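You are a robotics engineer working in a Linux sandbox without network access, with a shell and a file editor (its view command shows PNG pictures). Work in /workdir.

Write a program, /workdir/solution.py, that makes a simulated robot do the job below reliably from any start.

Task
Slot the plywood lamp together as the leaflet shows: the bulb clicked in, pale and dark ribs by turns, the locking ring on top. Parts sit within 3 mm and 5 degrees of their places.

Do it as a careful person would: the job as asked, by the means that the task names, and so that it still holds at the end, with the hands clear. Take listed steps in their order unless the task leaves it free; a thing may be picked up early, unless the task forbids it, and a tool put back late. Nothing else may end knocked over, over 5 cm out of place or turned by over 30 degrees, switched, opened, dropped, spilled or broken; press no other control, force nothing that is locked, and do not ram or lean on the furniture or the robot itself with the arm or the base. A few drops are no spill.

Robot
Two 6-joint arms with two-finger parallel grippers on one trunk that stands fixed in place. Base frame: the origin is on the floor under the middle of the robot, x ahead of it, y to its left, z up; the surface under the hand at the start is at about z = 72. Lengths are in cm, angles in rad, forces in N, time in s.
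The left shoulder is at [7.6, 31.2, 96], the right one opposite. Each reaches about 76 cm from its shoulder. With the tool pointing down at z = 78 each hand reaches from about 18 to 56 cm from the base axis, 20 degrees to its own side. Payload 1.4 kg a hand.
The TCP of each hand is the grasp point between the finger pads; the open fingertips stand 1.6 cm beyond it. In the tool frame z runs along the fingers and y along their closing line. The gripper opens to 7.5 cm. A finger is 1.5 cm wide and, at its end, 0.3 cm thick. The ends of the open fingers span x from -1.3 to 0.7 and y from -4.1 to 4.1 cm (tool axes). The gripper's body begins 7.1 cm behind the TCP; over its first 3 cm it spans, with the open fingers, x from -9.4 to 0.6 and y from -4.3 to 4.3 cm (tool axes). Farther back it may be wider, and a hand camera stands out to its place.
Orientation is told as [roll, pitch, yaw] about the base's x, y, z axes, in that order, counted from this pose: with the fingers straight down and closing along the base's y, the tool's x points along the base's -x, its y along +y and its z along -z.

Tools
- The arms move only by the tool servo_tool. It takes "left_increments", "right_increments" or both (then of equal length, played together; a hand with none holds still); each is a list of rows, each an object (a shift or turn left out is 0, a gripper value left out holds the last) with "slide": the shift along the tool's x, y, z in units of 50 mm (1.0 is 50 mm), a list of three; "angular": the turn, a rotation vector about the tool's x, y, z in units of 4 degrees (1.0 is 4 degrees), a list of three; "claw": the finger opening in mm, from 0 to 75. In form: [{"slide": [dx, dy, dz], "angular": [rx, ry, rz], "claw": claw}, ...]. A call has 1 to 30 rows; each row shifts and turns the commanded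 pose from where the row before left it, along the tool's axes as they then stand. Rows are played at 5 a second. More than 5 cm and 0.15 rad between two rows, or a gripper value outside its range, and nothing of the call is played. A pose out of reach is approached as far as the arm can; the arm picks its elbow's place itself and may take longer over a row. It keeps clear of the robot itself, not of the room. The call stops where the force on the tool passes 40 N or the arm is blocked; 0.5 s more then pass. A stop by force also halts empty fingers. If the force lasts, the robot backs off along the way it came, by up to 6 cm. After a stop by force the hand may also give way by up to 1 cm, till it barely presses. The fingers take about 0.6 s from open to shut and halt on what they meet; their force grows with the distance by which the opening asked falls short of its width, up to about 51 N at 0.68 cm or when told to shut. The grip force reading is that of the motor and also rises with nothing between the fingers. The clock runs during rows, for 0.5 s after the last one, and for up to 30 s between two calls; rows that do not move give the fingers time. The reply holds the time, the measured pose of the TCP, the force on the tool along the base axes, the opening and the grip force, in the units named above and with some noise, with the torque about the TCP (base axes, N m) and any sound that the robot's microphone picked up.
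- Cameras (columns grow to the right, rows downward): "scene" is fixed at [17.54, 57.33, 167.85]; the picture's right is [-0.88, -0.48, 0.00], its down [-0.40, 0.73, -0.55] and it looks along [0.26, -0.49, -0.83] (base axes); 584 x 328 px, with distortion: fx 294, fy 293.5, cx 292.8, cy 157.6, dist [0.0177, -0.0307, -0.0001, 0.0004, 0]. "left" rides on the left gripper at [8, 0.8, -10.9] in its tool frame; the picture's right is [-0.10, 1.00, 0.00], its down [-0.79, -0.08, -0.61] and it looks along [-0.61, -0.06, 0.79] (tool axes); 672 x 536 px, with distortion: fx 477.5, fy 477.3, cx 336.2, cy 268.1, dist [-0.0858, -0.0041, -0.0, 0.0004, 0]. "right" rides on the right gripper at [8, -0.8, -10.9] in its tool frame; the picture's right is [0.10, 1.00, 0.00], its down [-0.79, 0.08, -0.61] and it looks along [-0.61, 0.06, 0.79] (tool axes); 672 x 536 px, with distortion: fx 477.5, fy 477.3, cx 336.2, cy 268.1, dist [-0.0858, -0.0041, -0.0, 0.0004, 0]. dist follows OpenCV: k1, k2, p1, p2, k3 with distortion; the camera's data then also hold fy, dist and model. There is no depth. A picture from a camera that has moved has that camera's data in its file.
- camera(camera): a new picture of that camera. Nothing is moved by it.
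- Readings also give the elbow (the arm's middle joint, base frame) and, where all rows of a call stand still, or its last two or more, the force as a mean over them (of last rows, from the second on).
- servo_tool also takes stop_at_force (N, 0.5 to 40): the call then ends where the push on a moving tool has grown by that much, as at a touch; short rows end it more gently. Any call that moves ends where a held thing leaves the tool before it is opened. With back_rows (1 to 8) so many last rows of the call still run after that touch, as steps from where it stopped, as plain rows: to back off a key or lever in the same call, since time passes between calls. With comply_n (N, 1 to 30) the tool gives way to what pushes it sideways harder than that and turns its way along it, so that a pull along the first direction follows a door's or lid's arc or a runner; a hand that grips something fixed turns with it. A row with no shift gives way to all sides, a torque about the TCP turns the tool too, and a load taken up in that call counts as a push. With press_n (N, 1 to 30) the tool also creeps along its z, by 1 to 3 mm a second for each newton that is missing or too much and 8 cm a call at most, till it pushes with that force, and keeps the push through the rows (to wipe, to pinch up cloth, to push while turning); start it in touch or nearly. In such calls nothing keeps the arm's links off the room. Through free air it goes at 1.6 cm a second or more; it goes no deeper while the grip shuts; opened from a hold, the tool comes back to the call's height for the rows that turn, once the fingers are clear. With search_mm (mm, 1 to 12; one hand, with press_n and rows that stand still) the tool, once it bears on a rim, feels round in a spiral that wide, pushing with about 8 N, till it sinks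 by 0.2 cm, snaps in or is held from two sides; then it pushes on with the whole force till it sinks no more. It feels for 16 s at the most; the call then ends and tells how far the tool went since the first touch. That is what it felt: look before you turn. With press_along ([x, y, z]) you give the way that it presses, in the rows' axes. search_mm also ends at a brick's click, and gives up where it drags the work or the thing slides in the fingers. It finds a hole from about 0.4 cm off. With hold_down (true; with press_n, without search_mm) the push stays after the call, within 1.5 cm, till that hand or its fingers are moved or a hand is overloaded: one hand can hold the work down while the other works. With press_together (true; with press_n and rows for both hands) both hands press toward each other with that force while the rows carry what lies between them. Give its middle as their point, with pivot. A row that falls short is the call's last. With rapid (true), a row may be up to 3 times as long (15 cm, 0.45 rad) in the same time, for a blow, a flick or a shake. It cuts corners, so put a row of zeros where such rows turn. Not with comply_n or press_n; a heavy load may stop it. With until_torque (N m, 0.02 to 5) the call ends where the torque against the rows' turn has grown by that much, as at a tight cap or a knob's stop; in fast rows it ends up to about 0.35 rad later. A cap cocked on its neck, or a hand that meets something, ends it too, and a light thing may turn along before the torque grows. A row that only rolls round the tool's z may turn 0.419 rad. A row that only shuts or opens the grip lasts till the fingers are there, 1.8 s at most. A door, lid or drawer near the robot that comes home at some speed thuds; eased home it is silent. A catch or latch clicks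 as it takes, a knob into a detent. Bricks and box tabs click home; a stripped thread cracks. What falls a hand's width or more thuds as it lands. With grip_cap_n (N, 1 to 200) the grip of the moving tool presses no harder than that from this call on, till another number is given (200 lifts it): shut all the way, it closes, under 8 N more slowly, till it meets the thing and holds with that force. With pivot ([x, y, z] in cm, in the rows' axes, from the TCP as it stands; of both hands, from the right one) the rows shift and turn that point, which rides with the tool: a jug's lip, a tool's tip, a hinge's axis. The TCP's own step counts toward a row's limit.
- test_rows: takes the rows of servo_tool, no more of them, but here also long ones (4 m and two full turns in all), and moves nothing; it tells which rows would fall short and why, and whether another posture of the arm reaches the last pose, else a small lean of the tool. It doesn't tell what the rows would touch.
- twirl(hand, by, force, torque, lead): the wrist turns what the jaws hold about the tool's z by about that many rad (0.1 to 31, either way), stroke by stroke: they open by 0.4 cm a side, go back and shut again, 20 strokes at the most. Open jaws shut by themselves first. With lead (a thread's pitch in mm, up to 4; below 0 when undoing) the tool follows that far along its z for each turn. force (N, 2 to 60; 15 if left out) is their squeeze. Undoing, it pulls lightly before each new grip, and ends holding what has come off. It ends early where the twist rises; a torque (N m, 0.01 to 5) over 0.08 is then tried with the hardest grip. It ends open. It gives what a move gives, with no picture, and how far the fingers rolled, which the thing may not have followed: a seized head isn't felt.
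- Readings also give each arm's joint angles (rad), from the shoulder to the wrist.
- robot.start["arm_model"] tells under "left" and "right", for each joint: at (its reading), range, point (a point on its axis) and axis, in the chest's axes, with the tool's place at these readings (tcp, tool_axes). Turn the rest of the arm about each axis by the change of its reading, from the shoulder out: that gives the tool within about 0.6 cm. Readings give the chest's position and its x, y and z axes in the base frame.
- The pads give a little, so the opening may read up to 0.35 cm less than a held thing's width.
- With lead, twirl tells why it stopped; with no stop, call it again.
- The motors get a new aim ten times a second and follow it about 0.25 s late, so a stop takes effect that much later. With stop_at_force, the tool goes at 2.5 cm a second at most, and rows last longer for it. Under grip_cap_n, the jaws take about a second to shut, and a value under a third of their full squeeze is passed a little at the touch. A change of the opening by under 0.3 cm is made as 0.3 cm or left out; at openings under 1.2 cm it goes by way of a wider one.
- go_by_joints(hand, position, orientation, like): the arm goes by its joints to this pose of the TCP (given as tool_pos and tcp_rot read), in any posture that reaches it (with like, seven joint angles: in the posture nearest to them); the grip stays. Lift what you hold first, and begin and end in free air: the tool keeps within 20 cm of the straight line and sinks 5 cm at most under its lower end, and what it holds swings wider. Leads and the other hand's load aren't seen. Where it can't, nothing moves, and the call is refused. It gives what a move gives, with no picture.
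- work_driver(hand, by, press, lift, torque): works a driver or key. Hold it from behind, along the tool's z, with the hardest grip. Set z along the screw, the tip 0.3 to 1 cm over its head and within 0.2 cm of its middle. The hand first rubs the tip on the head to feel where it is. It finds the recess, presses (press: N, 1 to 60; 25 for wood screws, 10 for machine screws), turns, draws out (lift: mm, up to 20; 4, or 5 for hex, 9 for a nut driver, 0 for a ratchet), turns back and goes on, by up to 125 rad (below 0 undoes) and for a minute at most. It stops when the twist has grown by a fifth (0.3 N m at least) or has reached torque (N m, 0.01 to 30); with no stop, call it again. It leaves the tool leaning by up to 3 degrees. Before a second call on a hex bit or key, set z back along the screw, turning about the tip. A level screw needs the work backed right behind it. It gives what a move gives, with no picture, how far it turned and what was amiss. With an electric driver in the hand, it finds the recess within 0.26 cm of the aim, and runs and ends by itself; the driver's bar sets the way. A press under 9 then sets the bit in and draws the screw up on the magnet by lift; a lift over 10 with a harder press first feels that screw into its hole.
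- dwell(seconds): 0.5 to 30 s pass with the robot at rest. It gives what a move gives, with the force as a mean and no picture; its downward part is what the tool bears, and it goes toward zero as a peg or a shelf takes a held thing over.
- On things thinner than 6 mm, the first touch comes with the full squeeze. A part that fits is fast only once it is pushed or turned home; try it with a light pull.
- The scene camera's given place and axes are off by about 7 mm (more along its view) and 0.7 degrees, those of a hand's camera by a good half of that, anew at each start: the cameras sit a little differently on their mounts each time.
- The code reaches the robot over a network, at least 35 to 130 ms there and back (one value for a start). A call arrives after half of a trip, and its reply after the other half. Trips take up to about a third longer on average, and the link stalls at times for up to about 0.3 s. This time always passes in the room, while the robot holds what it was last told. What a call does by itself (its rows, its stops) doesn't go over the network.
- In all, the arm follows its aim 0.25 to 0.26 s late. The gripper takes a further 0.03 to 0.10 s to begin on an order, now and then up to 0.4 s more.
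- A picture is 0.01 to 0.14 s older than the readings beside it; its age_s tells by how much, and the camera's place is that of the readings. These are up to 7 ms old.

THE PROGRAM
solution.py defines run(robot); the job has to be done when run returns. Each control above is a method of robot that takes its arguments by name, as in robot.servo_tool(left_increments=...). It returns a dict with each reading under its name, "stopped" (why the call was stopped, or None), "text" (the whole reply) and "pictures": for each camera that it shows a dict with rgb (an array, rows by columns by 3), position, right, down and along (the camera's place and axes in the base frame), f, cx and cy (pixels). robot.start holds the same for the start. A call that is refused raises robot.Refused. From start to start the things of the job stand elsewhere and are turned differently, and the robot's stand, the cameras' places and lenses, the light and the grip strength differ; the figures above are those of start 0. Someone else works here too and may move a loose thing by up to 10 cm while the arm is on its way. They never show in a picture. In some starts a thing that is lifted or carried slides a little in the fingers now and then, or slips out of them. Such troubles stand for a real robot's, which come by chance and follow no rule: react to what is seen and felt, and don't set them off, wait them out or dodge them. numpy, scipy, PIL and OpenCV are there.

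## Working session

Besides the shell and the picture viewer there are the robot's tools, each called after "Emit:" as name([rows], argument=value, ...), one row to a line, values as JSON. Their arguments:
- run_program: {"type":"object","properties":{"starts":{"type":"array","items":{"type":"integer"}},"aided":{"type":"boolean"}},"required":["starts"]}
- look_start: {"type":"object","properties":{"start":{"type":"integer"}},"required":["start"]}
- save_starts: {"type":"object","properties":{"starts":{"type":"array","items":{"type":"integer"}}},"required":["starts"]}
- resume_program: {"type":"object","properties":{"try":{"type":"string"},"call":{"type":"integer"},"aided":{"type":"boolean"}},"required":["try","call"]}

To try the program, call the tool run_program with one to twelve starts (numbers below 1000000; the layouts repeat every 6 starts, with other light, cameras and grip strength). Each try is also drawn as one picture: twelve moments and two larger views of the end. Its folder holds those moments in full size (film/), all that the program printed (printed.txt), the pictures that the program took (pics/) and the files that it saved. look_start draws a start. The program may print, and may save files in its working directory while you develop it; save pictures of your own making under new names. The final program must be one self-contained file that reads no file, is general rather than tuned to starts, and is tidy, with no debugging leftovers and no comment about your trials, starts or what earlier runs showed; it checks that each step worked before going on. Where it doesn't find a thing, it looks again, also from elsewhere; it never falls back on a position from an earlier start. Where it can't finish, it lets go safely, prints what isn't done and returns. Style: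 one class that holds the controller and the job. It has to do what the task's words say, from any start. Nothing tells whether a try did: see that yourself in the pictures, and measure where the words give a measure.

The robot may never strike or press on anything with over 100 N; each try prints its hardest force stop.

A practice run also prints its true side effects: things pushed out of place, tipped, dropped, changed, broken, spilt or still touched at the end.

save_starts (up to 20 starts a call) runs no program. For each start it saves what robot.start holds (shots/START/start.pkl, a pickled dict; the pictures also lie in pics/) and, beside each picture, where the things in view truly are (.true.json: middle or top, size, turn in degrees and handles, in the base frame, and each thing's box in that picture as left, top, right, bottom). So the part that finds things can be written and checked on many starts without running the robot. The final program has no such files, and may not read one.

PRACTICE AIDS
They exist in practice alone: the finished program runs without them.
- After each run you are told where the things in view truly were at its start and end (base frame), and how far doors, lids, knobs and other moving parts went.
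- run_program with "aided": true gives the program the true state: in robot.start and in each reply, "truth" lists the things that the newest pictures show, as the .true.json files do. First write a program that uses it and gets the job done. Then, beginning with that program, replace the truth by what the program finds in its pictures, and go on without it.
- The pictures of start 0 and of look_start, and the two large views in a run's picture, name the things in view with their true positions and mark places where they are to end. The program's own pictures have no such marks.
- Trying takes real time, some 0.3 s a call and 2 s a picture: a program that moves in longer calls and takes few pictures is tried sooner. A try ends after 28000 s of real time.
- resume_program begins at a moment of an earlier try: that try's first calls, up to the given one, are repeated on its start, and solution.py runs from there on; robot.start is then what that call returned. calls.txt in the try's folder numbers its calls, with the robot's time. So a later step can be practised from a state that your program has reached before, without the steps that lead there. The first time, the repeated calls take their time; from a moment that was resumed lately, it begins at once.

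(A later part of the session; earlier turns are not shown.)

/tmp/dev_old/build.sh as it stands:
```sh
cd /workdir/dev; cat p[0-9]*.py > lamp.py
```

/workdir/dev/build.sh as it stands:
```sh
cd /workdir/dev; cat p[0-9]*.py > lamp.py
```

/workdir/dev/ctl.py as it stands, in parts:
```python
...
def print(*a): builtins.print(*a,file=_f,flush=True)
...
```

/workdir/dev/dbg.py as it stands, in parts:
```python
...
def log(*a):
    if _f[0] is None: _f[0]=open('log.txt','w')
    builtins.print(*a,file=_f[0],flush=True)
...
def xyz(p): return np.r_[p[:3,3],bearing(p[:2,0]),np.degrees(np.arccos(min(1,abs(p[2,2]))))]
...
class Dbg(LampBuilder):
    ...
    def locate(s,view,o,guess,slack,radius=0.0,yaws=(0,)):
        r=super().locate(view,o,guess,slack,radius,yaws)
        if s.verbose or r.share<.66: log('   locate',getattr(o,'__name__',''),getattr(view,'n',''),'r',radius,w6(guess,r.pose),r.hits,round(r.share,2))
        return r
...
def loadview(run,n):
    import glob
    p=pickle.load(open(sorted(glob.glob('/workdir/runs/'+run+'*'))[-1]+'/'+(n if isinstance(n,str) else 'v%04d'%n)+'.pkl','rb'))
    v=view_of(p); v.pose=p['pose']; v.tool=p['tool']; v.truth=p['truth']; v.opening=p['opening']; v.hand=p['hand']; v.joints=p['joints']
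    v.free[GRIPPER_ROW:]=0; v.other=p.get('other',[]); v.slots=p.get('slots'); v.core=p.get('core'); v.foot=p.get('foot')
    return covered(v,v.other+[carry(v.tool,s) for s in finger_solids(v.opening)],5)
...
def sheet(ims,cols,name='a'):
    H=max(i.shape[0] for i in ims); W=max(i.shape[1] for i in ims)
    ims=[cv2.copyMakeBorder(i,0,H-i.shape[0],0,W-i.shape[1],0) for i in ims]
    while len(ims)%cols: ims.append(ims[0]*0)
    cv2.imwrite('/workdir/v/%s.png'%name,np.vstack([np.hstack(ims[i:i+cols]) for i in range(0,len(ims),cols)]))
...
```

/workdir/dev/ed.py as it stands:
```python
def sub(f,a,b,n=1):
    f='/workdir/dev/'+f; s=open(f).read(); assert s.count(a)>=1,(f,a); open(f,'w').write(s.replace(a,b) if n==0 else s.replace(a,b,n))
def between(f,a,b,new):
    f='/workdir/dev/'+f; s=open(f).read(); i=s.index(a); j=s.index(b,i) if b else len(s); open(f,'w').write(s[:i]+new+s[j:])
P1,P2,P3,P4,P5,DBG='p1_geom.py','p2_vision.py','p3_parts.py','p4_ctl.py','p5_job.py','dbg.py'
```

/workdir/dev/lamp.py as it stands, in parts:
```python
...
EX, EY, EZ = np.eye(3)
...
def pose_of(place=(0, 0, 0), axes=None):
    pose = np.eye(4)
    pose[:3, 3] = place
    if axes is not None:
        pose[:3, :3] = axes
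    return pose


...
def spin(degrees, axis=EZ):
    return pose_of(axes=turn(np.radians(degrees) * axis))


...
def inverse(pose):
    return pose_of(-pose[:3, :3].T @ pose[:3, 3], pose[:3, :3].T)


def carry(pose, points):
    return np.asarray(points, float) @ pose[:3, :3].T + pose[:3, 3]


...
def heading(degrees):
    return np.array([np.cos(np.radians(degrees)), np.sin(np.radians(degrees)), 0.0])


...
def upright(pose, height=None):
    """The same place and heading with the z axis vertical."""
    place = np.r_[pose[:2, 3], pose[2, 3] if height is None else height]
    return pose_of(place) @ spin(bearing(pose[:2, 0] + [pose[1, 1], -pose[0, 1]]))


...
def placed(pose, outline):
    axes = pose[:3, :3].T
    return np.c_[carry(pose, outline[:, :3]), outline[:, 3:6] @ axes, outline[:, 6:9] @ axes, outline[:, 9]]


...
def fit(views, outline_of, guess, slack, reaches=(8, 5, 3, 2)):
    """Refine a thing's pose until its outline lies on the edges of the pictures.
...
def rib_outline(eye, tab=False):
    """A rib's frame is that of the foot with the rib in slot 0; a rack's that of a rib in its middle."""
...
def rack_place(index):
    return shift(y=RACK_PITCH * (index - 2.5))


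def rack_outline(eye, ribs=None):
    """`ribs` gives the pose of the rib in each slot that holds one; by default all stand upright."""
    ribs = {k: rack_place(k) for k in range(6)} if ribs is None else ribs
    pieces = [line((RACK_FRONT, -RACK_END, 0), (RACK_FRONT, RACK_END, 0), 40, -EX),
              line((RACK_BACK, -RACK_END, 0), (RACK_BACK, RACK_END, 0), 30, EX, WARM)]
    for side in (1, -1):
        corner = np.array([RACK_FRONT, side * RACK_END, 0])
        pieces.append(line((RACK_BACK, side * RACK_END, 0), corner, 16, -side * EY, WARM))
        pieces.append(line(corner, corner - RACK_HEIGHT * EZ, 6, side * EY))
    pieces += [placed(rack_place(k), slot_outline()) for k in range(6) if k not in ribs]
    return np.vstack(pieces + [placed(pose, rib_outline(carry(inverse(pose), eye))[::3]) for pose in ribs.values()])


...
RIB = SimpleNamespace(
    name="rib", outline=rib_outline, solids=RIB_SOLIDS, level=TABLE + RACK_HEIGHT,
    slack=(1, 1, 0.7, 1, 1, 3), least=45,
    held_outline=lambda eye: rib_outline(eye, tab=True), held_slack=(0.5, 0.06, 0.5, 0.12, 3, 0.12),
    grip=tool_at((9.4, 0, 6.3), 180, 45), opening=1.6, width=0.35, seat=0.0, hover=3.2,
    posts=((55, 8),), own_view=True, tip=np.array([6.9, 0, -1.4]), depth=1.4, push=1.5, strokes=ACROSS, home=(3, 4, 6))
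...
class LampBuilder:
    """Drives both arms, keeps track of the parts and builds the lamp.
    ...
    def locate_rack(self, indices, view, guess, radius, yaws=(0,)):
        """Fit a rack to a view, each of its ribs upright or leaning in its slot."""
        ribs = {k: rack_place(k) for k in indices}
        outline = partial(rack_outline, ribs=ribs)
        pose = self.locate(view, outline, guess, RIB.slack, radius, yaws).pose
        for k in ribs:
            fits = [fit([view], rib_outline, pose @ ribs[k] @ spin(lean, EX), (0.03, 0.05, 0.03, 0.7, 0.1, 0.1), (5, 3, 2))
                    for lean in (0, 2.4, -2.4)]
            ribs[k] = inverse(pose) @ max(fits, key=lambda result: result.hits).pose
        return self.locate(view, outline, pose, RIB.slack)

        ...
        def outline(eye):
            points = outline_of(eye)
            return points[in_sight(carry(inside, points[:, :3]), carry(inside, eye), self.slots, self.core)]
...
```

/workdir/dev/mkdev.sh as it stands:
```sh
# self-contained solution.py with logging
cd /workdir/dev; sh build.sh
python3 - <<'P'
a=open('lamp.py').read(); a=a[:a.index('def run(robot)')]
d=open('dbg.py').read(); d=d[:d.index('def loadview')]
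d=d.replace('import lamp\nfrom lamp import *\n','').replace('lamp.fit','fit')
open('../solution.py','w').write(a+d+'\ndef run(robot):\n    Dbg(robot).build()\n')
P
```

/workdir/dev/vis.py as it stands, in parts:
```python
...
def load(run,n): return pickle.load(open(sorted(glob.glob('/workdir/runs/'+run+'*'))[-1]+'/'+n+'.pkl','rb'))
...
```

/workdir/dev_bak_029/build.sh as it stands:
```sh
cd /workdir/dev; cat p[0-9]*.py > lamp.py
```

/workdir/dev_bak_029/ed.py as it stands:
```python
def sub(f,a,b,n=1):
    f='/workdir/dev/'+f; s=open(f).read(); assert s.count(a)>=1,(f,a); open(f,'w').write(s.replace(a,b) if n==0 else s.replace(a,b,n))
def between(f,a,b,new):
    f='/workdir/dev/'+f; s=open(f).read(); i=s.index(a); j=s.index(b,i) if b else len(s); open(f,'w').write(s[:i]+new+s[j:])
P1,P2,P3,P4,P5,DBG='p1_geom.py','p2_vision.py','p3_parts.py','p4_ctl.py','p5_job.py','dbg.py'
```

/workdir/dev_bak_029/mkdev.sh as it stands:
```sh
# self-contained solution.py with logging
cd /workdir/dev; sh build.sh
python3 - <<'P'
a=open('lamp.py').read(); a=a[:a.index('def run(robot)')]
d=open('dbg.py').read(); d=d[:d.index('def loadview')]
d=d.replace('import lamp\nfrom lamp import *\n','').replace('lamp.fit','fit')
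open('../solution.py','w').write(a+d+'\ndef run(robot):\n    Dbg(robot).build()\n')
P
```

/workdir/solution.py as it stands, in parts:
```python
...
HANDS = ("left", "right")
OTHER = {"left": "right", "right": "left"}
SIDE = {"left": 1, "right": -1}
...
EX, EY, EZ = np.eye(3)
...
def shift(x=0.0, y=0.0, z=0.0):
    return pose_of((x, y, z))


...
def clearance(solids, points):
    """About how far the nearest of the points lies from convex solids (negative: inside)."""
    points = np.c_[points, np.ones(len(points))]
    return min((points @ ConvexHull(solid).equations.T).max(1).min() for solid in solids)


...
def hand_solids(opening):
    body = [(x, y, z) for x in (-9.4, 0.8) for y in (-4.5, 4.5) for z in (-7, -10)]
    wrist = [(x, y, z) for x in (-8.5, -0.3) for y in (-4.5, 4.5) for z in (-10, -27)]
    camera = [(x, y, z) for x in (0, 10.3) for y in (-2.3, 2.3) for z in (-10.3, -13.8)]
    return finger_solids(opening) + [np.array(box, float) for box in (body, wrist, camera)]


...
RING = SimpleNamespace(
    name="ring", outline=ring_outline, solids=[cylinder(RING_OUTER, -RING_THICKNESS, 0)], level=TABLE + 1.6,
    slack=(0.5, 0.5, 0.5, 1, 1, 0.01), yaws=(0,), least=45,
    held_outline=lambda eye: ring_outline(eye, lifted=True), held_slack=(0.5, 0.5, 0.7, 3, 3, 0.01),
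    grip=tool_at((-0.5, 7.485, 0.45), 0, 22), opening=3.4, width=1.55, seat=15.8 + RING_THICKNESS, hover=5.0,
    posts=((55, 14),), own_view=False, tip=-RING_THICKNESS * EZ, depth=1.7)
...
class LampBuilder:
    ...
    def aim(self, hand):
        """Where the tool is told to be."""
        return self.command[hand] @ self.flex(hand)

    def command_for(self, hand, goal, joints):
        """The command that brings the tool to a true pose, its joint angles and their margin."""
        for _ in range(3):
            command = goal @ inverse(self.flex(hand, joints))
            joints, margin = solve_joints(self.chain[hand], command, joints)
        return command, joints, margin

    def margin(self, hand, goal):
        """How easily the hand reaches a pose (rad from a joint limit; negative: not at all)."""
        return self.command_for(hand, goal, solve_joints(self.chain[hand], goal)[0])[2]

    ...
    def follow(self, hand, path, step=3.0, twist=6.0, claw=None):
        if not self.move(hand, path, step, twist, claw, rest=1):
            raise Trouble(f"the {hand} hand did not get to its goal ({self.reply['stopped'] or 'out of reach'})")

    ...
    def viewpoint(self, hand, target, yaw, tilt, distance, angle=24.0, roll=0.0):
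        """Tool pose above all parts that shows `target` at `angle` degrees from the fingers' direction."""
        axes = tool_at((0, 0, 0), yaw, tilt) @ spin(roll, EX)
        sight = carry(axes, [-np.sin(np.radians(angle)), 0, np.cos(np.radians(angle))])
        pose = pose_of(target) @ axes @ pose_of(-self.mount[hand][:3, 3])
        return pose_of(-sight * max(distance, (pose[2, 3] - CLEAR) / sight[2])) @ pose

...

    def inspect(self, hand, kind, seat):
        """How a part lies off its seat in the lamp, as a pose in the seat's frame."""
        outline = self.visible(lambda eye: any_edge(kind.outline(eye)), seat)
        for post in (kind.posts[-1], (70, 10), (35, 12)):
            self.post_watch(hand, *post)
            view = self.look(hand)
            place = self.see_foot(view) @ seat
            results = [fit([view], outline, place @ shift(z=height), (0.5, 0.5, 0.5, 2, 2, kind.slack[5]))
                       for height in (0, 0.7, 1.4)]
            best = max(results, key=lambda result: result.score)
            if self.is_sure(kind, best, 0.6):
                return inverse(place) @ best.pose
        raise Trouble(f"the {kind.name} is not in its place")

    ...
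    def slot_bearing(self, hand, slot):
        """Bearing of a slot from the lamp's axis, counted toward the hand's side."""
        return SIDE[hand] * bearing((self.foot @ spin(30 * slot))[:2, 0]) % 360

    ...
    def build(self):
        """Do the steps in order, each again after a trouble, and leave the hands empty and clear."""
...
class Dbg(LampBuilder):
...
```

View /workdir/v/a.png

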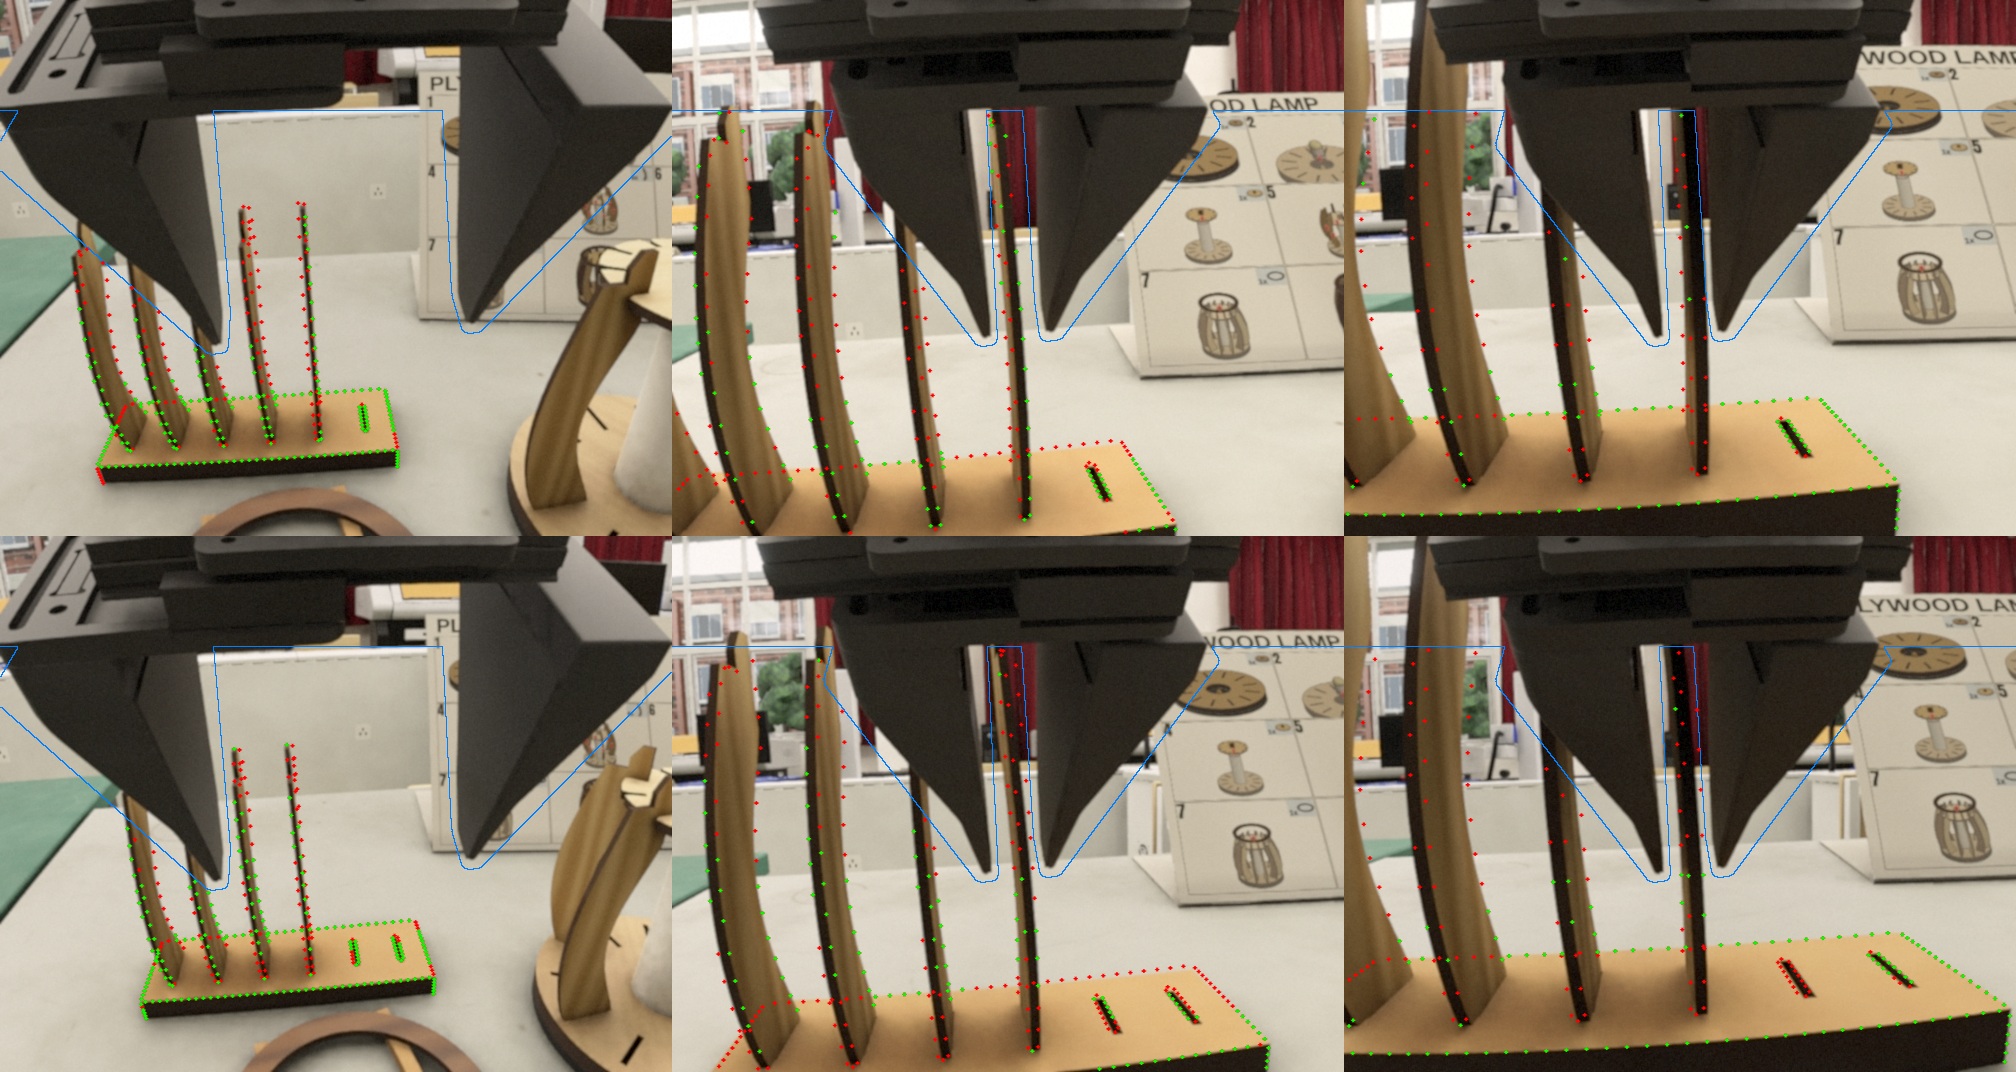

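```bash
cd /workdir/dev; cat > racktest.py <<'E'
from dbg import *
import glob,re,sys
from multiprocessing import Pool
c=LampBuilder.__new__(LampBuilder)
def perrib(view,pose,ribs):
    for k in ribs:
        fits=[fit([view],rib_outline,pose@rack_place(k)@spin(lean,EX),(0.03,0.05,0.03,0.7,0.1,0.1),(5,3,2)) for lean in (0,2.4,-2.4)]
        ribs[k]=inverse(pose)@max(fits,key=lambda r:r.hits).pose
def A(st,view,guess,radius,yaws):
    ribs={k:rack_place(k) for k in st}; o=partial(rack_outline,ribs=ribs)
    pose=c.locate(view,o,guess,RIB.slack,radius,yaws).pose; perrib(view,pose,ribs); return c.locate(view,o,pose,RIB.slack)
def C(ribs,view,guess,radius,yaws):
    o=partial(rack_outline,ribs=ribs)
    pose=c.locate(view,o,guess,RIB.slack,radius,yaws).pose; perrib(view,pose,ribs); return c.locate(view,o,pose,RIB.slack)
def low(eye,ribs):
    o=rack_outline(eye,ribs); return o[o[:,2]<2.5]
def E(st,view,guess,radius,yaws):
    ribs={k:rack_place(k) for k in st}
    pose=c.locate(view,partial(low,ribs=ribs),guess,RIB.slack,radius,yaws).pose; perrib(view,pose,ribs); return c.locate(view,partial(rack_outline,ribs=ribs),pose,RIB.slack)
def F(ribs,view,guess,radius,yaws):
    pose=c.locate(view,partial(low,ribs=ribs),guess,RIB.slack,radius,yaws).pose; perrib(view,pose,ribs); return c.locate(view,partial(rack_outline,ribs=ribs),pose,RIB.slack)
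def one(d):
    run=d.split('/')[-1]; L=open(d+'/log.txt').read().split('====='); out=[]
    for s in L:
        m=re.match(r' rib (\d+)',s)
        if not m: continue
        k=int(m[1]); st=pickle.load(open(d+'/'+('rib%d'%(k-1) if k>1 else 'wheel')+'.state','rb'))
        ns=[int(x) for x in re.findall(r'  rack (\d+) ',s)][:3]; vs=[loadview(run,n) for n in ns]
        if vs[1].opening>5 or vs[2].opening>5: continue
        rack=st['racks'][vs[0].hand]; row=[]
        for f in (A,C,E,F):
            ribs={j:rack_place(j) for j in rack.ribs}; pose=upright(rack.pose,RIB.level); res=[]
            for v,rad in zip(vs,(5,1.0,1.0)):
                r=f(ribs,v,pose,rad,(0,)); pose=r.pose; p=pose@rack_place(rack.ribs[0]); res.append([r.share,*carry(p,[9.4,0,6.3]),*xyz(pose)[3:]])
            row.append(res)
        out.append((run,k,np.array(row)))
    return out
if __name__=='__main__':
    ds=sorted(glob.glob('/workdir/runs/029_start*'))
    with Pool(2) as p: out=sum(p.map(one,ds),[])
    pickle.dump(out,open('/tmp/rack.pkl','wb'))
    a=np.array([o[2] for o in out])
    for i,n in enumerate('ACEF'):
        print(n,*[np.percentile(a[:,i,j,0],[0,3,10,50]) for j in range(3)],'jump',np.percentile(np.linalg.norm(a[:,i,2,1:4]-a[:,i,1,1:4],axis=1),[50,90,97,100]),np.percentile(np.linalg.norm(a[:,i,0,1:4]-a[:,i,1,1:4],axis=1),[50,90,97,100]))
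E
time OMP_NUM_THREADS=1 OPENBLAS_NUM_THREADS=1 timeout 570 python3 racktest.py
```

```text
A [0.73 0.77 0.81 0.94] [0.59 0.66 0.72 0.86] [0.45 0.72 0.79 0.88] jump [0.09 0.16 0.21 0.45] [0.29 0.48 0.58 0.98]
C [0.73 0.77 0.81 0.94] [0.57 0.67 0.73 0.86] [0.6  0.69 0.78 0.87] jump [0.08 0.15 0.23 0.4 ] [0.28 0.45 0.54 0.94]
E [0.75 0.81 0.83 0.94] [0.69 0.72 0.75 0.87] [0.71 0.78 0.79 0.89] jump [0.09 0.14 0.2  0.26] [0.27 0.46 0.49 0.53]
F [0.75 0.81 0.83 0.94] [0.69 0.72 0.75 0.88] [0.7  0.78 0.79 0.89] jump [0.08 0.14 0.2  0.26] [0.26 0.45 0.49 0.53]
real	3m36.747s
user	6m14.517s
sys	0m1.282s
```

```bash
cd /workdir/dev; python3 - <<'E'
from ed import *
sub(P3,'''def rack_outline(eye, ribs=None):
    """`ribs` gives the pose of the rib in each slot that holds one; by default all stand upright."""''','''def rack_outline(eye, ribs=None, height=20.0):
    """Up to `height`; `ribs` gives the pose of the rib in each slot that holds one, by default all upright."""''')
sub(P3,'''    return np.vstack(pieces + [placed(pose, rib_outline(carry(inverse(pose), eye))[::3]) for pose in ribs.values()])''',
'''    outline = np.vstack(pieces + [placed(pose, rib_outline(carry(inverse(pose), eye))[::3]) for pose in ribs.values()])
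    return outline[outline[:, 2] < height]''')
sub(P5,'''        pose = self.locate(view, outline, guess, RIB.slack, radius, yaws).pose
        for k in ribs:''','''        pose = self.locate(view, partial(outline, height=2.5), guess, RIB.slack, radius, yaws).pose
        for k in ribs:''')
E
sh build.sh; cat > racktest2.py <<'E'
from racktest import *
def one(d):
    run=d.split('/')[-1]; L=open(d+'/log.txt').read().split('====='); out=[]; rng=np.random.default_rng(int(run[-2:]))
    for s in L:
        m=re.match(r' rib (\d+)',s)
        if not m or rng.random()<.5: continue
        k=int(m[1]); st=pickle.load(open(d+'/'+('rib%d'%(k-1) if k>1 else 'wheel')+'.state','rb'))
        n,t=re.findall(r'  rack (\d+) \[(.*?)\]',s)[0]; v=loadview(run,int(n)); t=np.array(t.split(),float); rack=st['racks'][v.hand]
        g=pose_of(t[:3]+rng.uniform(4,10)*heading(rng.uniform(0,360)))@spin(t[3]+rng.uniform(-20,20)); g=upright(g,RIB.level); row=[]
        for f in (A,E):
            r=f(rack.ribs,v,g,12,range(-24,25,4)); row+=[r.share,np.linalg.norm(r.pose[:3,3]-t[:3])]
        out.append([k]+row)
    return out
if __name__=='__main__':
    with Pool(2) as p: a=np.array(sum(p.map(one,sorted(glob.glob('/workdir/runs/029_start*'))),[]))
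    print(len(a)); print(a[(a[:,2]>.6)|(a[:,4]>.6)])
E
time OMP_NUM_THREADS=1 OPENBLAS_NUM_THREADS=1 timeout 570 python3 racktest2.py
```

```text
72
[]
real	3m39.696s
user	4m56.437s
sys	0m0.741s
```

```bash
cd /workdir/dev; sh mkdev.sh; cat > spoil.txt <<'E'
class Spoil(Dbg):
    "development test of the remedies: leaves some ribs proud on purpose, and presses the ring twice"
    def untwist(s,hand,seat):
        super().untwist(hand,seat)
        if len(s.slots) in (8,12):
            place=s.foot@seat; t=s.aim(hand); out=0.4
            s.follow(hand,[place@shift(*d)@inverse(place)@t for d in ((0,0,2.0),(out*1.5,0,2.0),(out*1.5,0,1.4))],0.4)
            log('  SPOILT')
    once=0
    def inspect(s,hand,kind,seat):
        e=super().inspect(hand,kind,seat)
        if kind is RING and s.once<3:
            s.once+=1; return spin(120*s.once)@spin(2.5,EX)@spin(-120*s.once)@e
        return e
def run(robot):
    Spoil(robot).build()
E
python3 - <<'E'
s=open('../solution.py').read()
open('../solution.py','w').write(s.replace("def run(robot):\n    Dbg(robot).build()",open('spoil.txt').read()))
E
```

```text
(no output)
```

Emit:
run_program(starts=[42,41])

```text
start 42: the program ran to its end; ended at 1317 s after 1007 calls; force stops 0; side effects: none; picture: runs/031_start42/film.png
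truly, at the start (base frame, cm): lamp foot middle [43.8, -4.6, 73.2], turned -92.0 degrees; diffuser tube middle [62.9, -6.5, 80.0], turned -101.0 degrees; notched wheel middle [36.1, -30.0, 73.7], turned -76.0 degrees; pale rib middle [56.8, 34.2, 81.9], turned 167.0 degrees; pale rib middle [55.9, 30.7, 81.9], turned 167.0 degrees; pale rib middle [55.1, 27.2, 81.9], turned 167.0 degrees; pale rib middle [54.3, 23.7, 81.9], turned 167.0 degrees; pale rib middle [53.5, 20.2, 81.9], turned 167.0 degrees; pale rib middle [52.7, 16.7, 81.9], turned 167.0 degrees; dark rib middle [51.6, -22.4, 81.9], turned -172.0 degrees; dark rib middle [52.2, -25.9, 81.9], turned -172.0 degrees; dark rib middle [52.7, -29.5, 81.9], turned -172.0 degrees; dark rib middle [53.2, -33.0, 81.9], turned -172.0 degrees; dark rib middle [53.7, -36.6, 81.9], turned -172.0 degrees; dark rib middle [54.2, -40.2, 81.9], turned -172.0 degrees; locking ring middle [34.5, 20.9, 73.3], turned -83.0 degrees
truly, at the end (base frame, cm): lamp foot middle [44.7, -5.5, 73.2], turned -96.0 degrees; diffuser tube middle [44.7, -5.5, 81.0], turned -107.0 degrees; notched wheel middle [44.8, -5.5, 89.9], turned -36.0 degrees; pale rib middle [45.5, 2.3, 82.4], turned 84.0 degrees; pale rib middle [51.8, -2.3, 82.4], turned 24.0 degrees; pale rib middle [51.0, -10.0, 82.5], turned -36.0 degrees; pale rib middle [44.0, -13.1, 82.5], turned -96.0 degrees; pale rib middle [37.7, -8.6, 82.4], turned -156.0 degrees; pale rib middle [38.5, -0.9, 82.4], turned 144.0 degrees; dark rib middle [37.1, -4.7, 82.4], turned 174.0 degrees; dark rib middle [41.6, 1.6, 82.4], turned 114.0 degrees; dark rib middle [49.3, 0.8, 82.4], turned 54.0 degrees; dark rib middle [52.4, -6.2, 82.4], turned -6.0 degrees; dark rib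 middle [47.9, -12.5, 82.5], turned -65.0 degrees; dark rib middle [39.9, -12.0, 83.9], turned -126.0 degrees; locking ring middle [45.3, -4.9, 92.1], turned -25.0 degrees
ring: the ring is not in its place
ring: the ring is not to be found
ring: the ring is not to be found
ring: the ring is not to be found
ring: the ring is not to be found
Not done: ring.

start 41: the program ran to its end; ended at 1120 s after 816 calls; force stops 0; side effects: none; picture: runs/031_start41/film.png
truly, at the start (base frame, cm): lamp foot middle [41.2, -2.1, 73.2], turned -101.0 degrees; diffuser tube middle [59.6, -2.8, 80.0], turned -73.0 degrees; notched wheel middle [38.5, -34.1, 73.7], turned -84.0 degrees; pale rib middle [54.3, 34.9, 81.9], turned -179.0 degrees; pale rib middle [54.4, 31.3, 81.9], turned -179.0 degrees; pale rib middle [54.5, 27.7, 81.9], turned -179.0 degrees; pale rib middle [54.6, 24.1, 81.9], turned -179.0 degrees; pale rib middle [54.7, 20.5, 81.9], turned -179.0 degrees; pale rib middle [54.8, 16.9, 81.9], turned -179.0 degrees; dark rib middle [50.0, -24.3, 81.9], turned -180.0 degrees; dark rib middle [50.0, -27.9, 81.9], turned -180.0 degrees; dark rib middle [50.1, -31.5, 81.9], turned -180.0 degrees; dark rib middle [50.1, -35.1, 81.9], turned -180.0 degrees; dark rib middle [50.1, -38.7, 81.9], turned -180.0 degrees; dark rib middle [50.1, -42.3, 81.9], turned -180.0 degrees; locking ring middle [39.9, 22.3, 73.3], turned -78.0 degrees
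truly, at the end (base frame, cm): lamp foot middle [43.0, -2.9, 73.2], turned -104.0 degrees; diffuser tube middle [43.0, -2.9, 81.0], turned -58.0 degrees; notched wheel middle [43.0, -2.9, 89.9], turned -45.0 degrees; pale rib middle [45.0, 4.6, 82.4], turned 76.0 degrees; pale rib middle [50.5, -0.8, 82.4], turned 16.0 degrees; pale rib middle [48.5, -8.3, 82.5], turned -44.0 degrees; pale rib middle [41.1, -10.4, 82.5], turned -105.0 degrees; pale rib middle [35.6, -5.0, 82.4], turned -165.0 degrees; pale rib middle [37.5, 2.5, 82.4], turned 136.0 degrees; dark rib middle [35.5, -0.9, 82.4], turned 165.0 degrees; dark rib middle [40.9, 4.6, 82.4], turned 106.0 degrees; dark rib middle [48.5, 2.6, 82.5], turned 45.0 degrees; dark rib middle [50.5, -4.8, 82.4], turned -14.0 degrees; dark rib middle [45.1, -10.3, 82.5], turned -74.0 degrees; dark rib middle [37.6, -8.4, 82.4], turned -135.0 degrees; locking ring middle [43.1, -2.8, 90.5], turned -46.0 degrees
The lamp is built.
```

```bash
cd /workdir/dev; for r in 031_start42 031_start41; do echo $r; awk '/SPOILT/{f=1} /===== rib/{f=0} /SWEEP/{f=0} f' ../runs/$r/log.txt | grep -vE "MARK|    >" | cut -c1-190 | head -60; done
```

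```text
031_start42
  SPOILT
  foot [ 44.75  -1.26  74.4  146.5 ]
===== checking a rib 92.429325343
  inspect rib 546 [ 0.23 -0.12  1.28 -0.66 -0.24  1.23] tip 1.31 3 calls [(74, 0.49), (125, 0.82), (139, 0.91)]
  grasp rib 556 yaw 87 [ 0.14 -0.05  0.01 -0.06 -0.06  0.24] 0.32
   measure rib 558 [ 0.13  0.07  0.16 -0.12  0.62 -0.13] 91 0.76 in foot [ 0.31  0.02  1.36 -0.79  0.39  1.02] 
   seek rib False
   measure rib 570 [-0.01 -0.03  0.07 -0.06  0.26  0.13] 86 0.74 in foot [-0.01  0.05  2.41  0.25  0.42 -0.4 ] 
   seek rib True
   measure rib 580 [-0.11 -0.02  0.27 -0.08  1.35 -0.01] 60 0.71 in foot [-0.05 -0.03  0.09 -0.47  1.36 -0.01] 
  inspect rib 585 [-0.14  0.26 -0.19  0.1  -0.06 -0.49] tip -0.18 3 calls [(138, 0.91), (122, 0.8), (101, 0.66)]
  foot [ 44.63  -1.62  74.4  146.25]
  SPOILT
  foot [44.19 -5.24 74.4  -5.5 ]
===== checking a rib 122.614040876
  inspect rib 792 [-0.01 -0.13  0.38 -0.37  0.16  0.82] tip 0.36 3 calls [(149, 0.98), (149, 0.98), (144, 0.95)]
  grasp rib 802 yaw 55 [-0.19 -0.04  0.06  0.28 -0.38  0.16] 0.32
   measure rib 804 [-0.06  0.11 -0.04  0.13 -0.14 -0.31] 45 0.58 in foot [-0.15 -0.06  0.32 -0.31 -0.01  0.87] 
   seek rib True
   measure rib 814 [-0.02 -0.03 -0.09 -0.04 -0.16  0.06] 46 0.58 in foot [ 0.19 -0.22  0.24 -0.3  -0.03 -0.34] 
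  inspect rib 819 [ 0.04 -0.26 -0.   -0.38 -0.13  0.19] tip 0.02 3 calls [(147, 0.97), (102, 0.93), (106, 0.96)]
  foot [44.2  -5.36 74.4  -5.21]
===== ring 125.731663653
  grasp ring 834 yaw -80 [ 0.03 -0.05  0.09  0.08  0.17  0.12] 1.57
   measure ring 837 [-0.25  0.11  0.17  0.02 -0.89  0.  ] 248 0.95 in foot [-0.13  0.36 21.61 -0.09 -0.83  2.22] 
   measure ring 841 [-0.12  0.07  0.02  0.09  1.28 -0.02] 253 0.96 in foot [-0.37 -0.22 19.16 -0.45  2.06  1.96] 
   locate <lambda> 851 r 1.2 [ 0.08 -0.15 -0.38 -0.68 -0.23 -0.39] 110 0.64
TROUBLE 853 the ring is not in its place
  foot [44.3  -5.3  74.4  -5.17]
===== ring 129.090434832
031_start41
  SPOILT
  foot [ 44.33  -1.94  74.4  146.86]
===== checking a rib 92.987013163
  inspect rib 543 [ 0.06  0.35  0.98  0.58 -1.34 -0.57] tip 1.14 3 calls [(122, 0.8), (137, 0.9), (136, 0.89)]
  grasp rib 553 yaw 87 [ 0.06  0.06 -0.02 -0.12  0.15 -0.01] 0.32
   measure rib 555 [-0.02 -0.15  0.23 -0.1   0.77  0.18] 75 0.7 in foot [ 0.06  0.08  1.22  0.53 -0.55 -0.59] 
   seek rib True
   measure rib 566 [ 0.14  0.02  0.4  -0.01  0.95 -0.06] 59 0.79 in foot [-0.01  0.01  0.15  0.01  1.1   0.79] 
  inspect rib 571 [-0.18  0.27 -0.22  0.1   0.04  0.  ] tip -0.22 3 calls [(138, 0.91), (125, 0.82), (93, 0.61)]
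  foot [ 44.29  -1.87  74.4  147.06]
  SPOILT
  foot [ 42.46  -3.2   74.4  -15.59]
===== checking a rib 123.825455694
  inspect rib 784 [-0.22 -0.09 -0.33 -0.29 -0.64  0.03] tip -0.25 3 calls [(147, 0.97), (137, 0.9), (120, 0.78)]
  foot [ 42.62  -3.18  74.4  -15.34]
===== ring 124.233453555
  grasp ring 799 yaw -62 [-0.06  0.11  0.17 -0.17 -0.04 -0.21] 1.57
   measure ring 802 [ 0.35 -0.03  0.09 -0.53 -0.24 -0.  ] 238 0.97 in foot [  0.55  -0.29  21.42  -0.81   0.24 -14.79] 
   measure ring 806 [ 0.03  0.21 -0.07  0.24  0.06  0.  ] 256 0.95 in foot [  0.04   0.08  19.07   0.32   0.12 -14.94] 
  inspect ring 814 [ 0.01  0.05 -0.09  0.39 -0.22 -0.  ] tip -0.09 1 calls [(164, 0.95), (47, 0.28), (42, 0.26)]
  foot [ 42.48  -3.05  74.4  -14.91]
```

```bash
cd /workdir/dev; ls ../runs/031_start42/v08[1-5]*; sed -n 815,853p ../runs/031_start42/calls.txt | tr '\n' ';'; python3 - <<'E'
from dbg import *
ims=[]
for n in (819,823,826,831,837,841):
    try: v=loadview('031_start42',n)
    except Exception as e: print(n,e); continue
    print(n,v.hand,xyz(v.tool))
    im=np.clip(255*(v.rgb[...,::-1]/255.)**0.7,0,255).astype(np.uint8); im=cv2.rotate(im,cv2.ROTATE_180)
    cv2.putText(im,str(n),(10,30),0,1,(0,0,255),2); ims.append(im)
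sheet(ims,3)
E
```

```text
../runs/031_start42/v0813.pkl
../runs/031_start42/v0814.pkl
../runs/031_start42/v0819.pkl
../runs/031_start42/v0823.pkl
../runs/031_start42/v0826.pkl
../runs/031_start42/v0831.pkl
../runs/031_start42/v0837.pkl
../runs/031_start42/v0841.pkl
../runs/031_start42/v0849.pkl
../runs/031_start42/v0851.pkl
../runs/031_start42/v0853.pkl
../runs/031_start42/v0857.pkl
815 1104.3 s servo_tool;816 1105.9 s servo_tool;817 1107.7 s servo_tool;818 1109.5 s servo_tool;819 1109.6 s camera;820 1112.8 s servo_tool;821 1112.9 s test_rows;822 1115.3 s servo_tool;823 1115.4 s camera;824 1115.8 s test_rows;825 1120.0 s servo_tool;826 1120.0 s camera;827 1121.3 s servo_tool;828 1122.5 s servo_tool;829 1123.7 s servo_tool;830 1124.6 s servo_tool;831 1124.7 s camera;832 1125.8 s servo_tool;833 1126.8 s servo_tool;834 1127.7 s servo_tool;835 1133.7 s servo_tool;836 1136.7 s servo_tool;837 1136.8 s camera;838 1138.5 s servo_tool;839 1139.7 s servo_tool;840 1141.1 s servo_tool;841 1141.1 s camera;842 1142.6 s servo_tool;843 1143.8 s servo_tool;844 1145.2 s servo_tool;845 1146.6 s servo_tool;846 1147.5 s servo_tool;847 1150.1 s servo_tool;848 1154.1 s servo_tool;849 1154.2 s camera;850 1156.1 s servo_tool;851 1156.2 s camera;852 1158.7 s servo_tool;853 1158.7 s camera;819 right [  33.43  -18.99   98.4  -125.75   25.46]
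823 left [ 23.86  23.65  95.   161.87   8.16]
826 left [ 41.04  25.09  78.86 100.05  21.36]
831 left [ 40.67  23.13  73.53 100.59  21.72]
837 right [  33.45  -19.2   104.32 -125.8    25.08]
841 right [  33.45  -19.2   104.32 -125.81   25.07]
```

View /workdir/v/a.png

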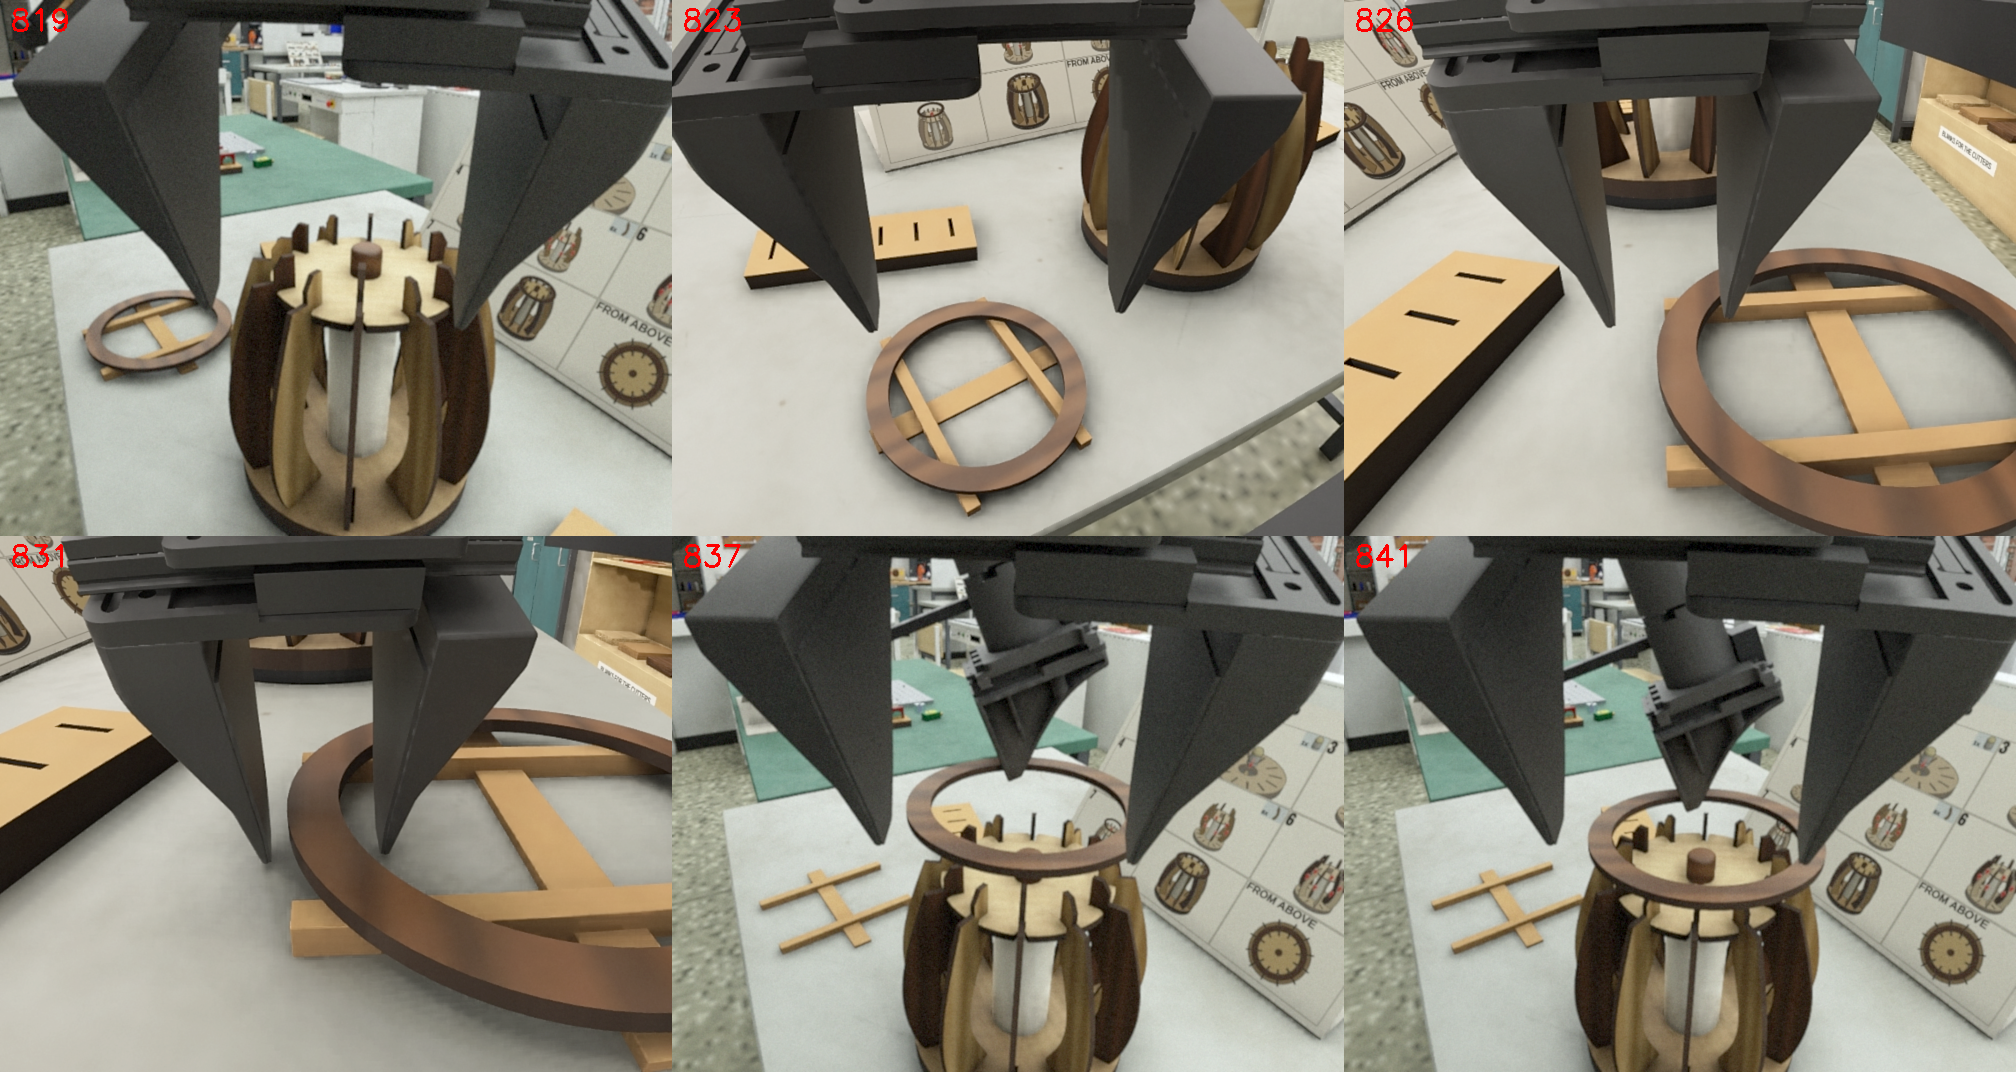

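```bash
cd /workdir/dev; python3 - <<'E'
from ed import *
sub(P5,'''    def inspect(self, hand, kind, seat):
        """How a part lies off its seat in the lamp, as a pose in the seat's frame."""''','''    def inspect(self, hand, kind, seat, posts=None):
        """How a part lies off its seat in the lamp, as a pose in the seat's frame."""''')
sub(P5,'for post in (kind.posts[-1], (70, 10), (35, 12)):','for post in posts or (kind.posts[-1], (70, 10), (35, 12)):')
sub(P5,'''        for _ in range(3):
            place = seat @ self.inspect(hand, RIB, seat)''','''        edge_on = 180 - self.slot_bearing(hand, slot)  # from this bearing the rib's height does not show
        posts = [(yaw, 8) for yaw in (55, 80, 40, 88, 30) if abs(yaw - edge_on) > 22]
        for _ in range(3):
            place = seat @ self.inspect(hand, RIB, seat, posts)''')
sub('spoil.txt','''    def inspect(s,hand,kind,seat):
        e=super().inspect(hand,kind,seat)''','''    def inspect(s,hand,kind,*a):
        e=super().inspect(hand,kind,*a)''')
sub('spoil.txt','spin(2.5,EX)','spin(4,EX)')
sub('spoil.txt','in (8,12)','in (6,12)')
E
sh mkdev.sh; python3 - <<'E'
from dbg import *
c=LampBuilder.__new__(LampBuilder); c.__dict__.update(pickle.load(open('/workdir/runs/029_start42/rib12.state','rb')))
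for foot in ((44.7,-8),(42,0),(44,8)):
  c.foot=shift(*foot,74.4)
  for hand in HANDS:
    gs=[c.viewpoint(hand,c.foot[:3,3]+8*EZ,-y*SIDE[hand],25,37,28) for y in (30,40,55,80,88)]
    o=c.viewpoint(OTHER[hand],c.foot[:3,3]+8*EZ,55*SIDE[hand],25,37,28)
    print(foot,hand,np.array([c.margin(hand,g) for g in gs]),np.array([clearance([carry(g,s) for s in hand_solids(7.5)],np.vstack([carry(o,s) for s in hand_solids(7.5)])) for g in gs]))
for e in range(20,110,5): print(e,[y for y in (55,80,40,88,30) if abs(y-e)>22],end='; ')
s=open('../solution.py').read()
open('../solution.py','w').write(s.replace("def run(robot):\n    Dbg(robot).build()",open('spoil.txt').read()))
E
```

```text
(44.7, -8) left [0.65 0.69 0.68 0.46 0.33] [ 5.86  7.44  9.27 13.75 15.47]
(44.7, -8) right [0.64 0.62 0.54 0.28 0.16] [ 5.88  7.17  8.54 13.76 15.43]
(42, 0) left [0.68 0.7  0.66 0.44 0.34] [ 5.86  7.44  9.27 13.75 15.47]
(42, 0) right [0.64 0.66 0.62 0.41 0.3 ] [ 5.88  7.17  8.54 13.76 15.43]
(44, 8) left [0.67 0.66 0.58 0.32 0.21] [ 5.86  7.44  9.27 13.75 15.47]
(44, 8) right [0.61 0.66 0.65 0.43 0.31] [ 5.88  7.17  8.54 13.76 15.43]
20 [55, 80, 88]; 25 [55, 80, 88]; 30 [55, 80, 88]; 35 [80, 88]; 40 [80, 88]; 45 [80, 88]; 50 [80, 88]; 55 [80, 88, 30]; 60 [88, 30]; 65 [40, 88, 30]; 70 [40, 30]; 75 [40, 30]; 80 [55, 40, 30]; 85 [55, 40, 30]; 90 [55, 40, 30]; 95 [55, 40, 30]; 100 [55, 40, 30]; 105 [55, 80, 40, 30]; 
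```

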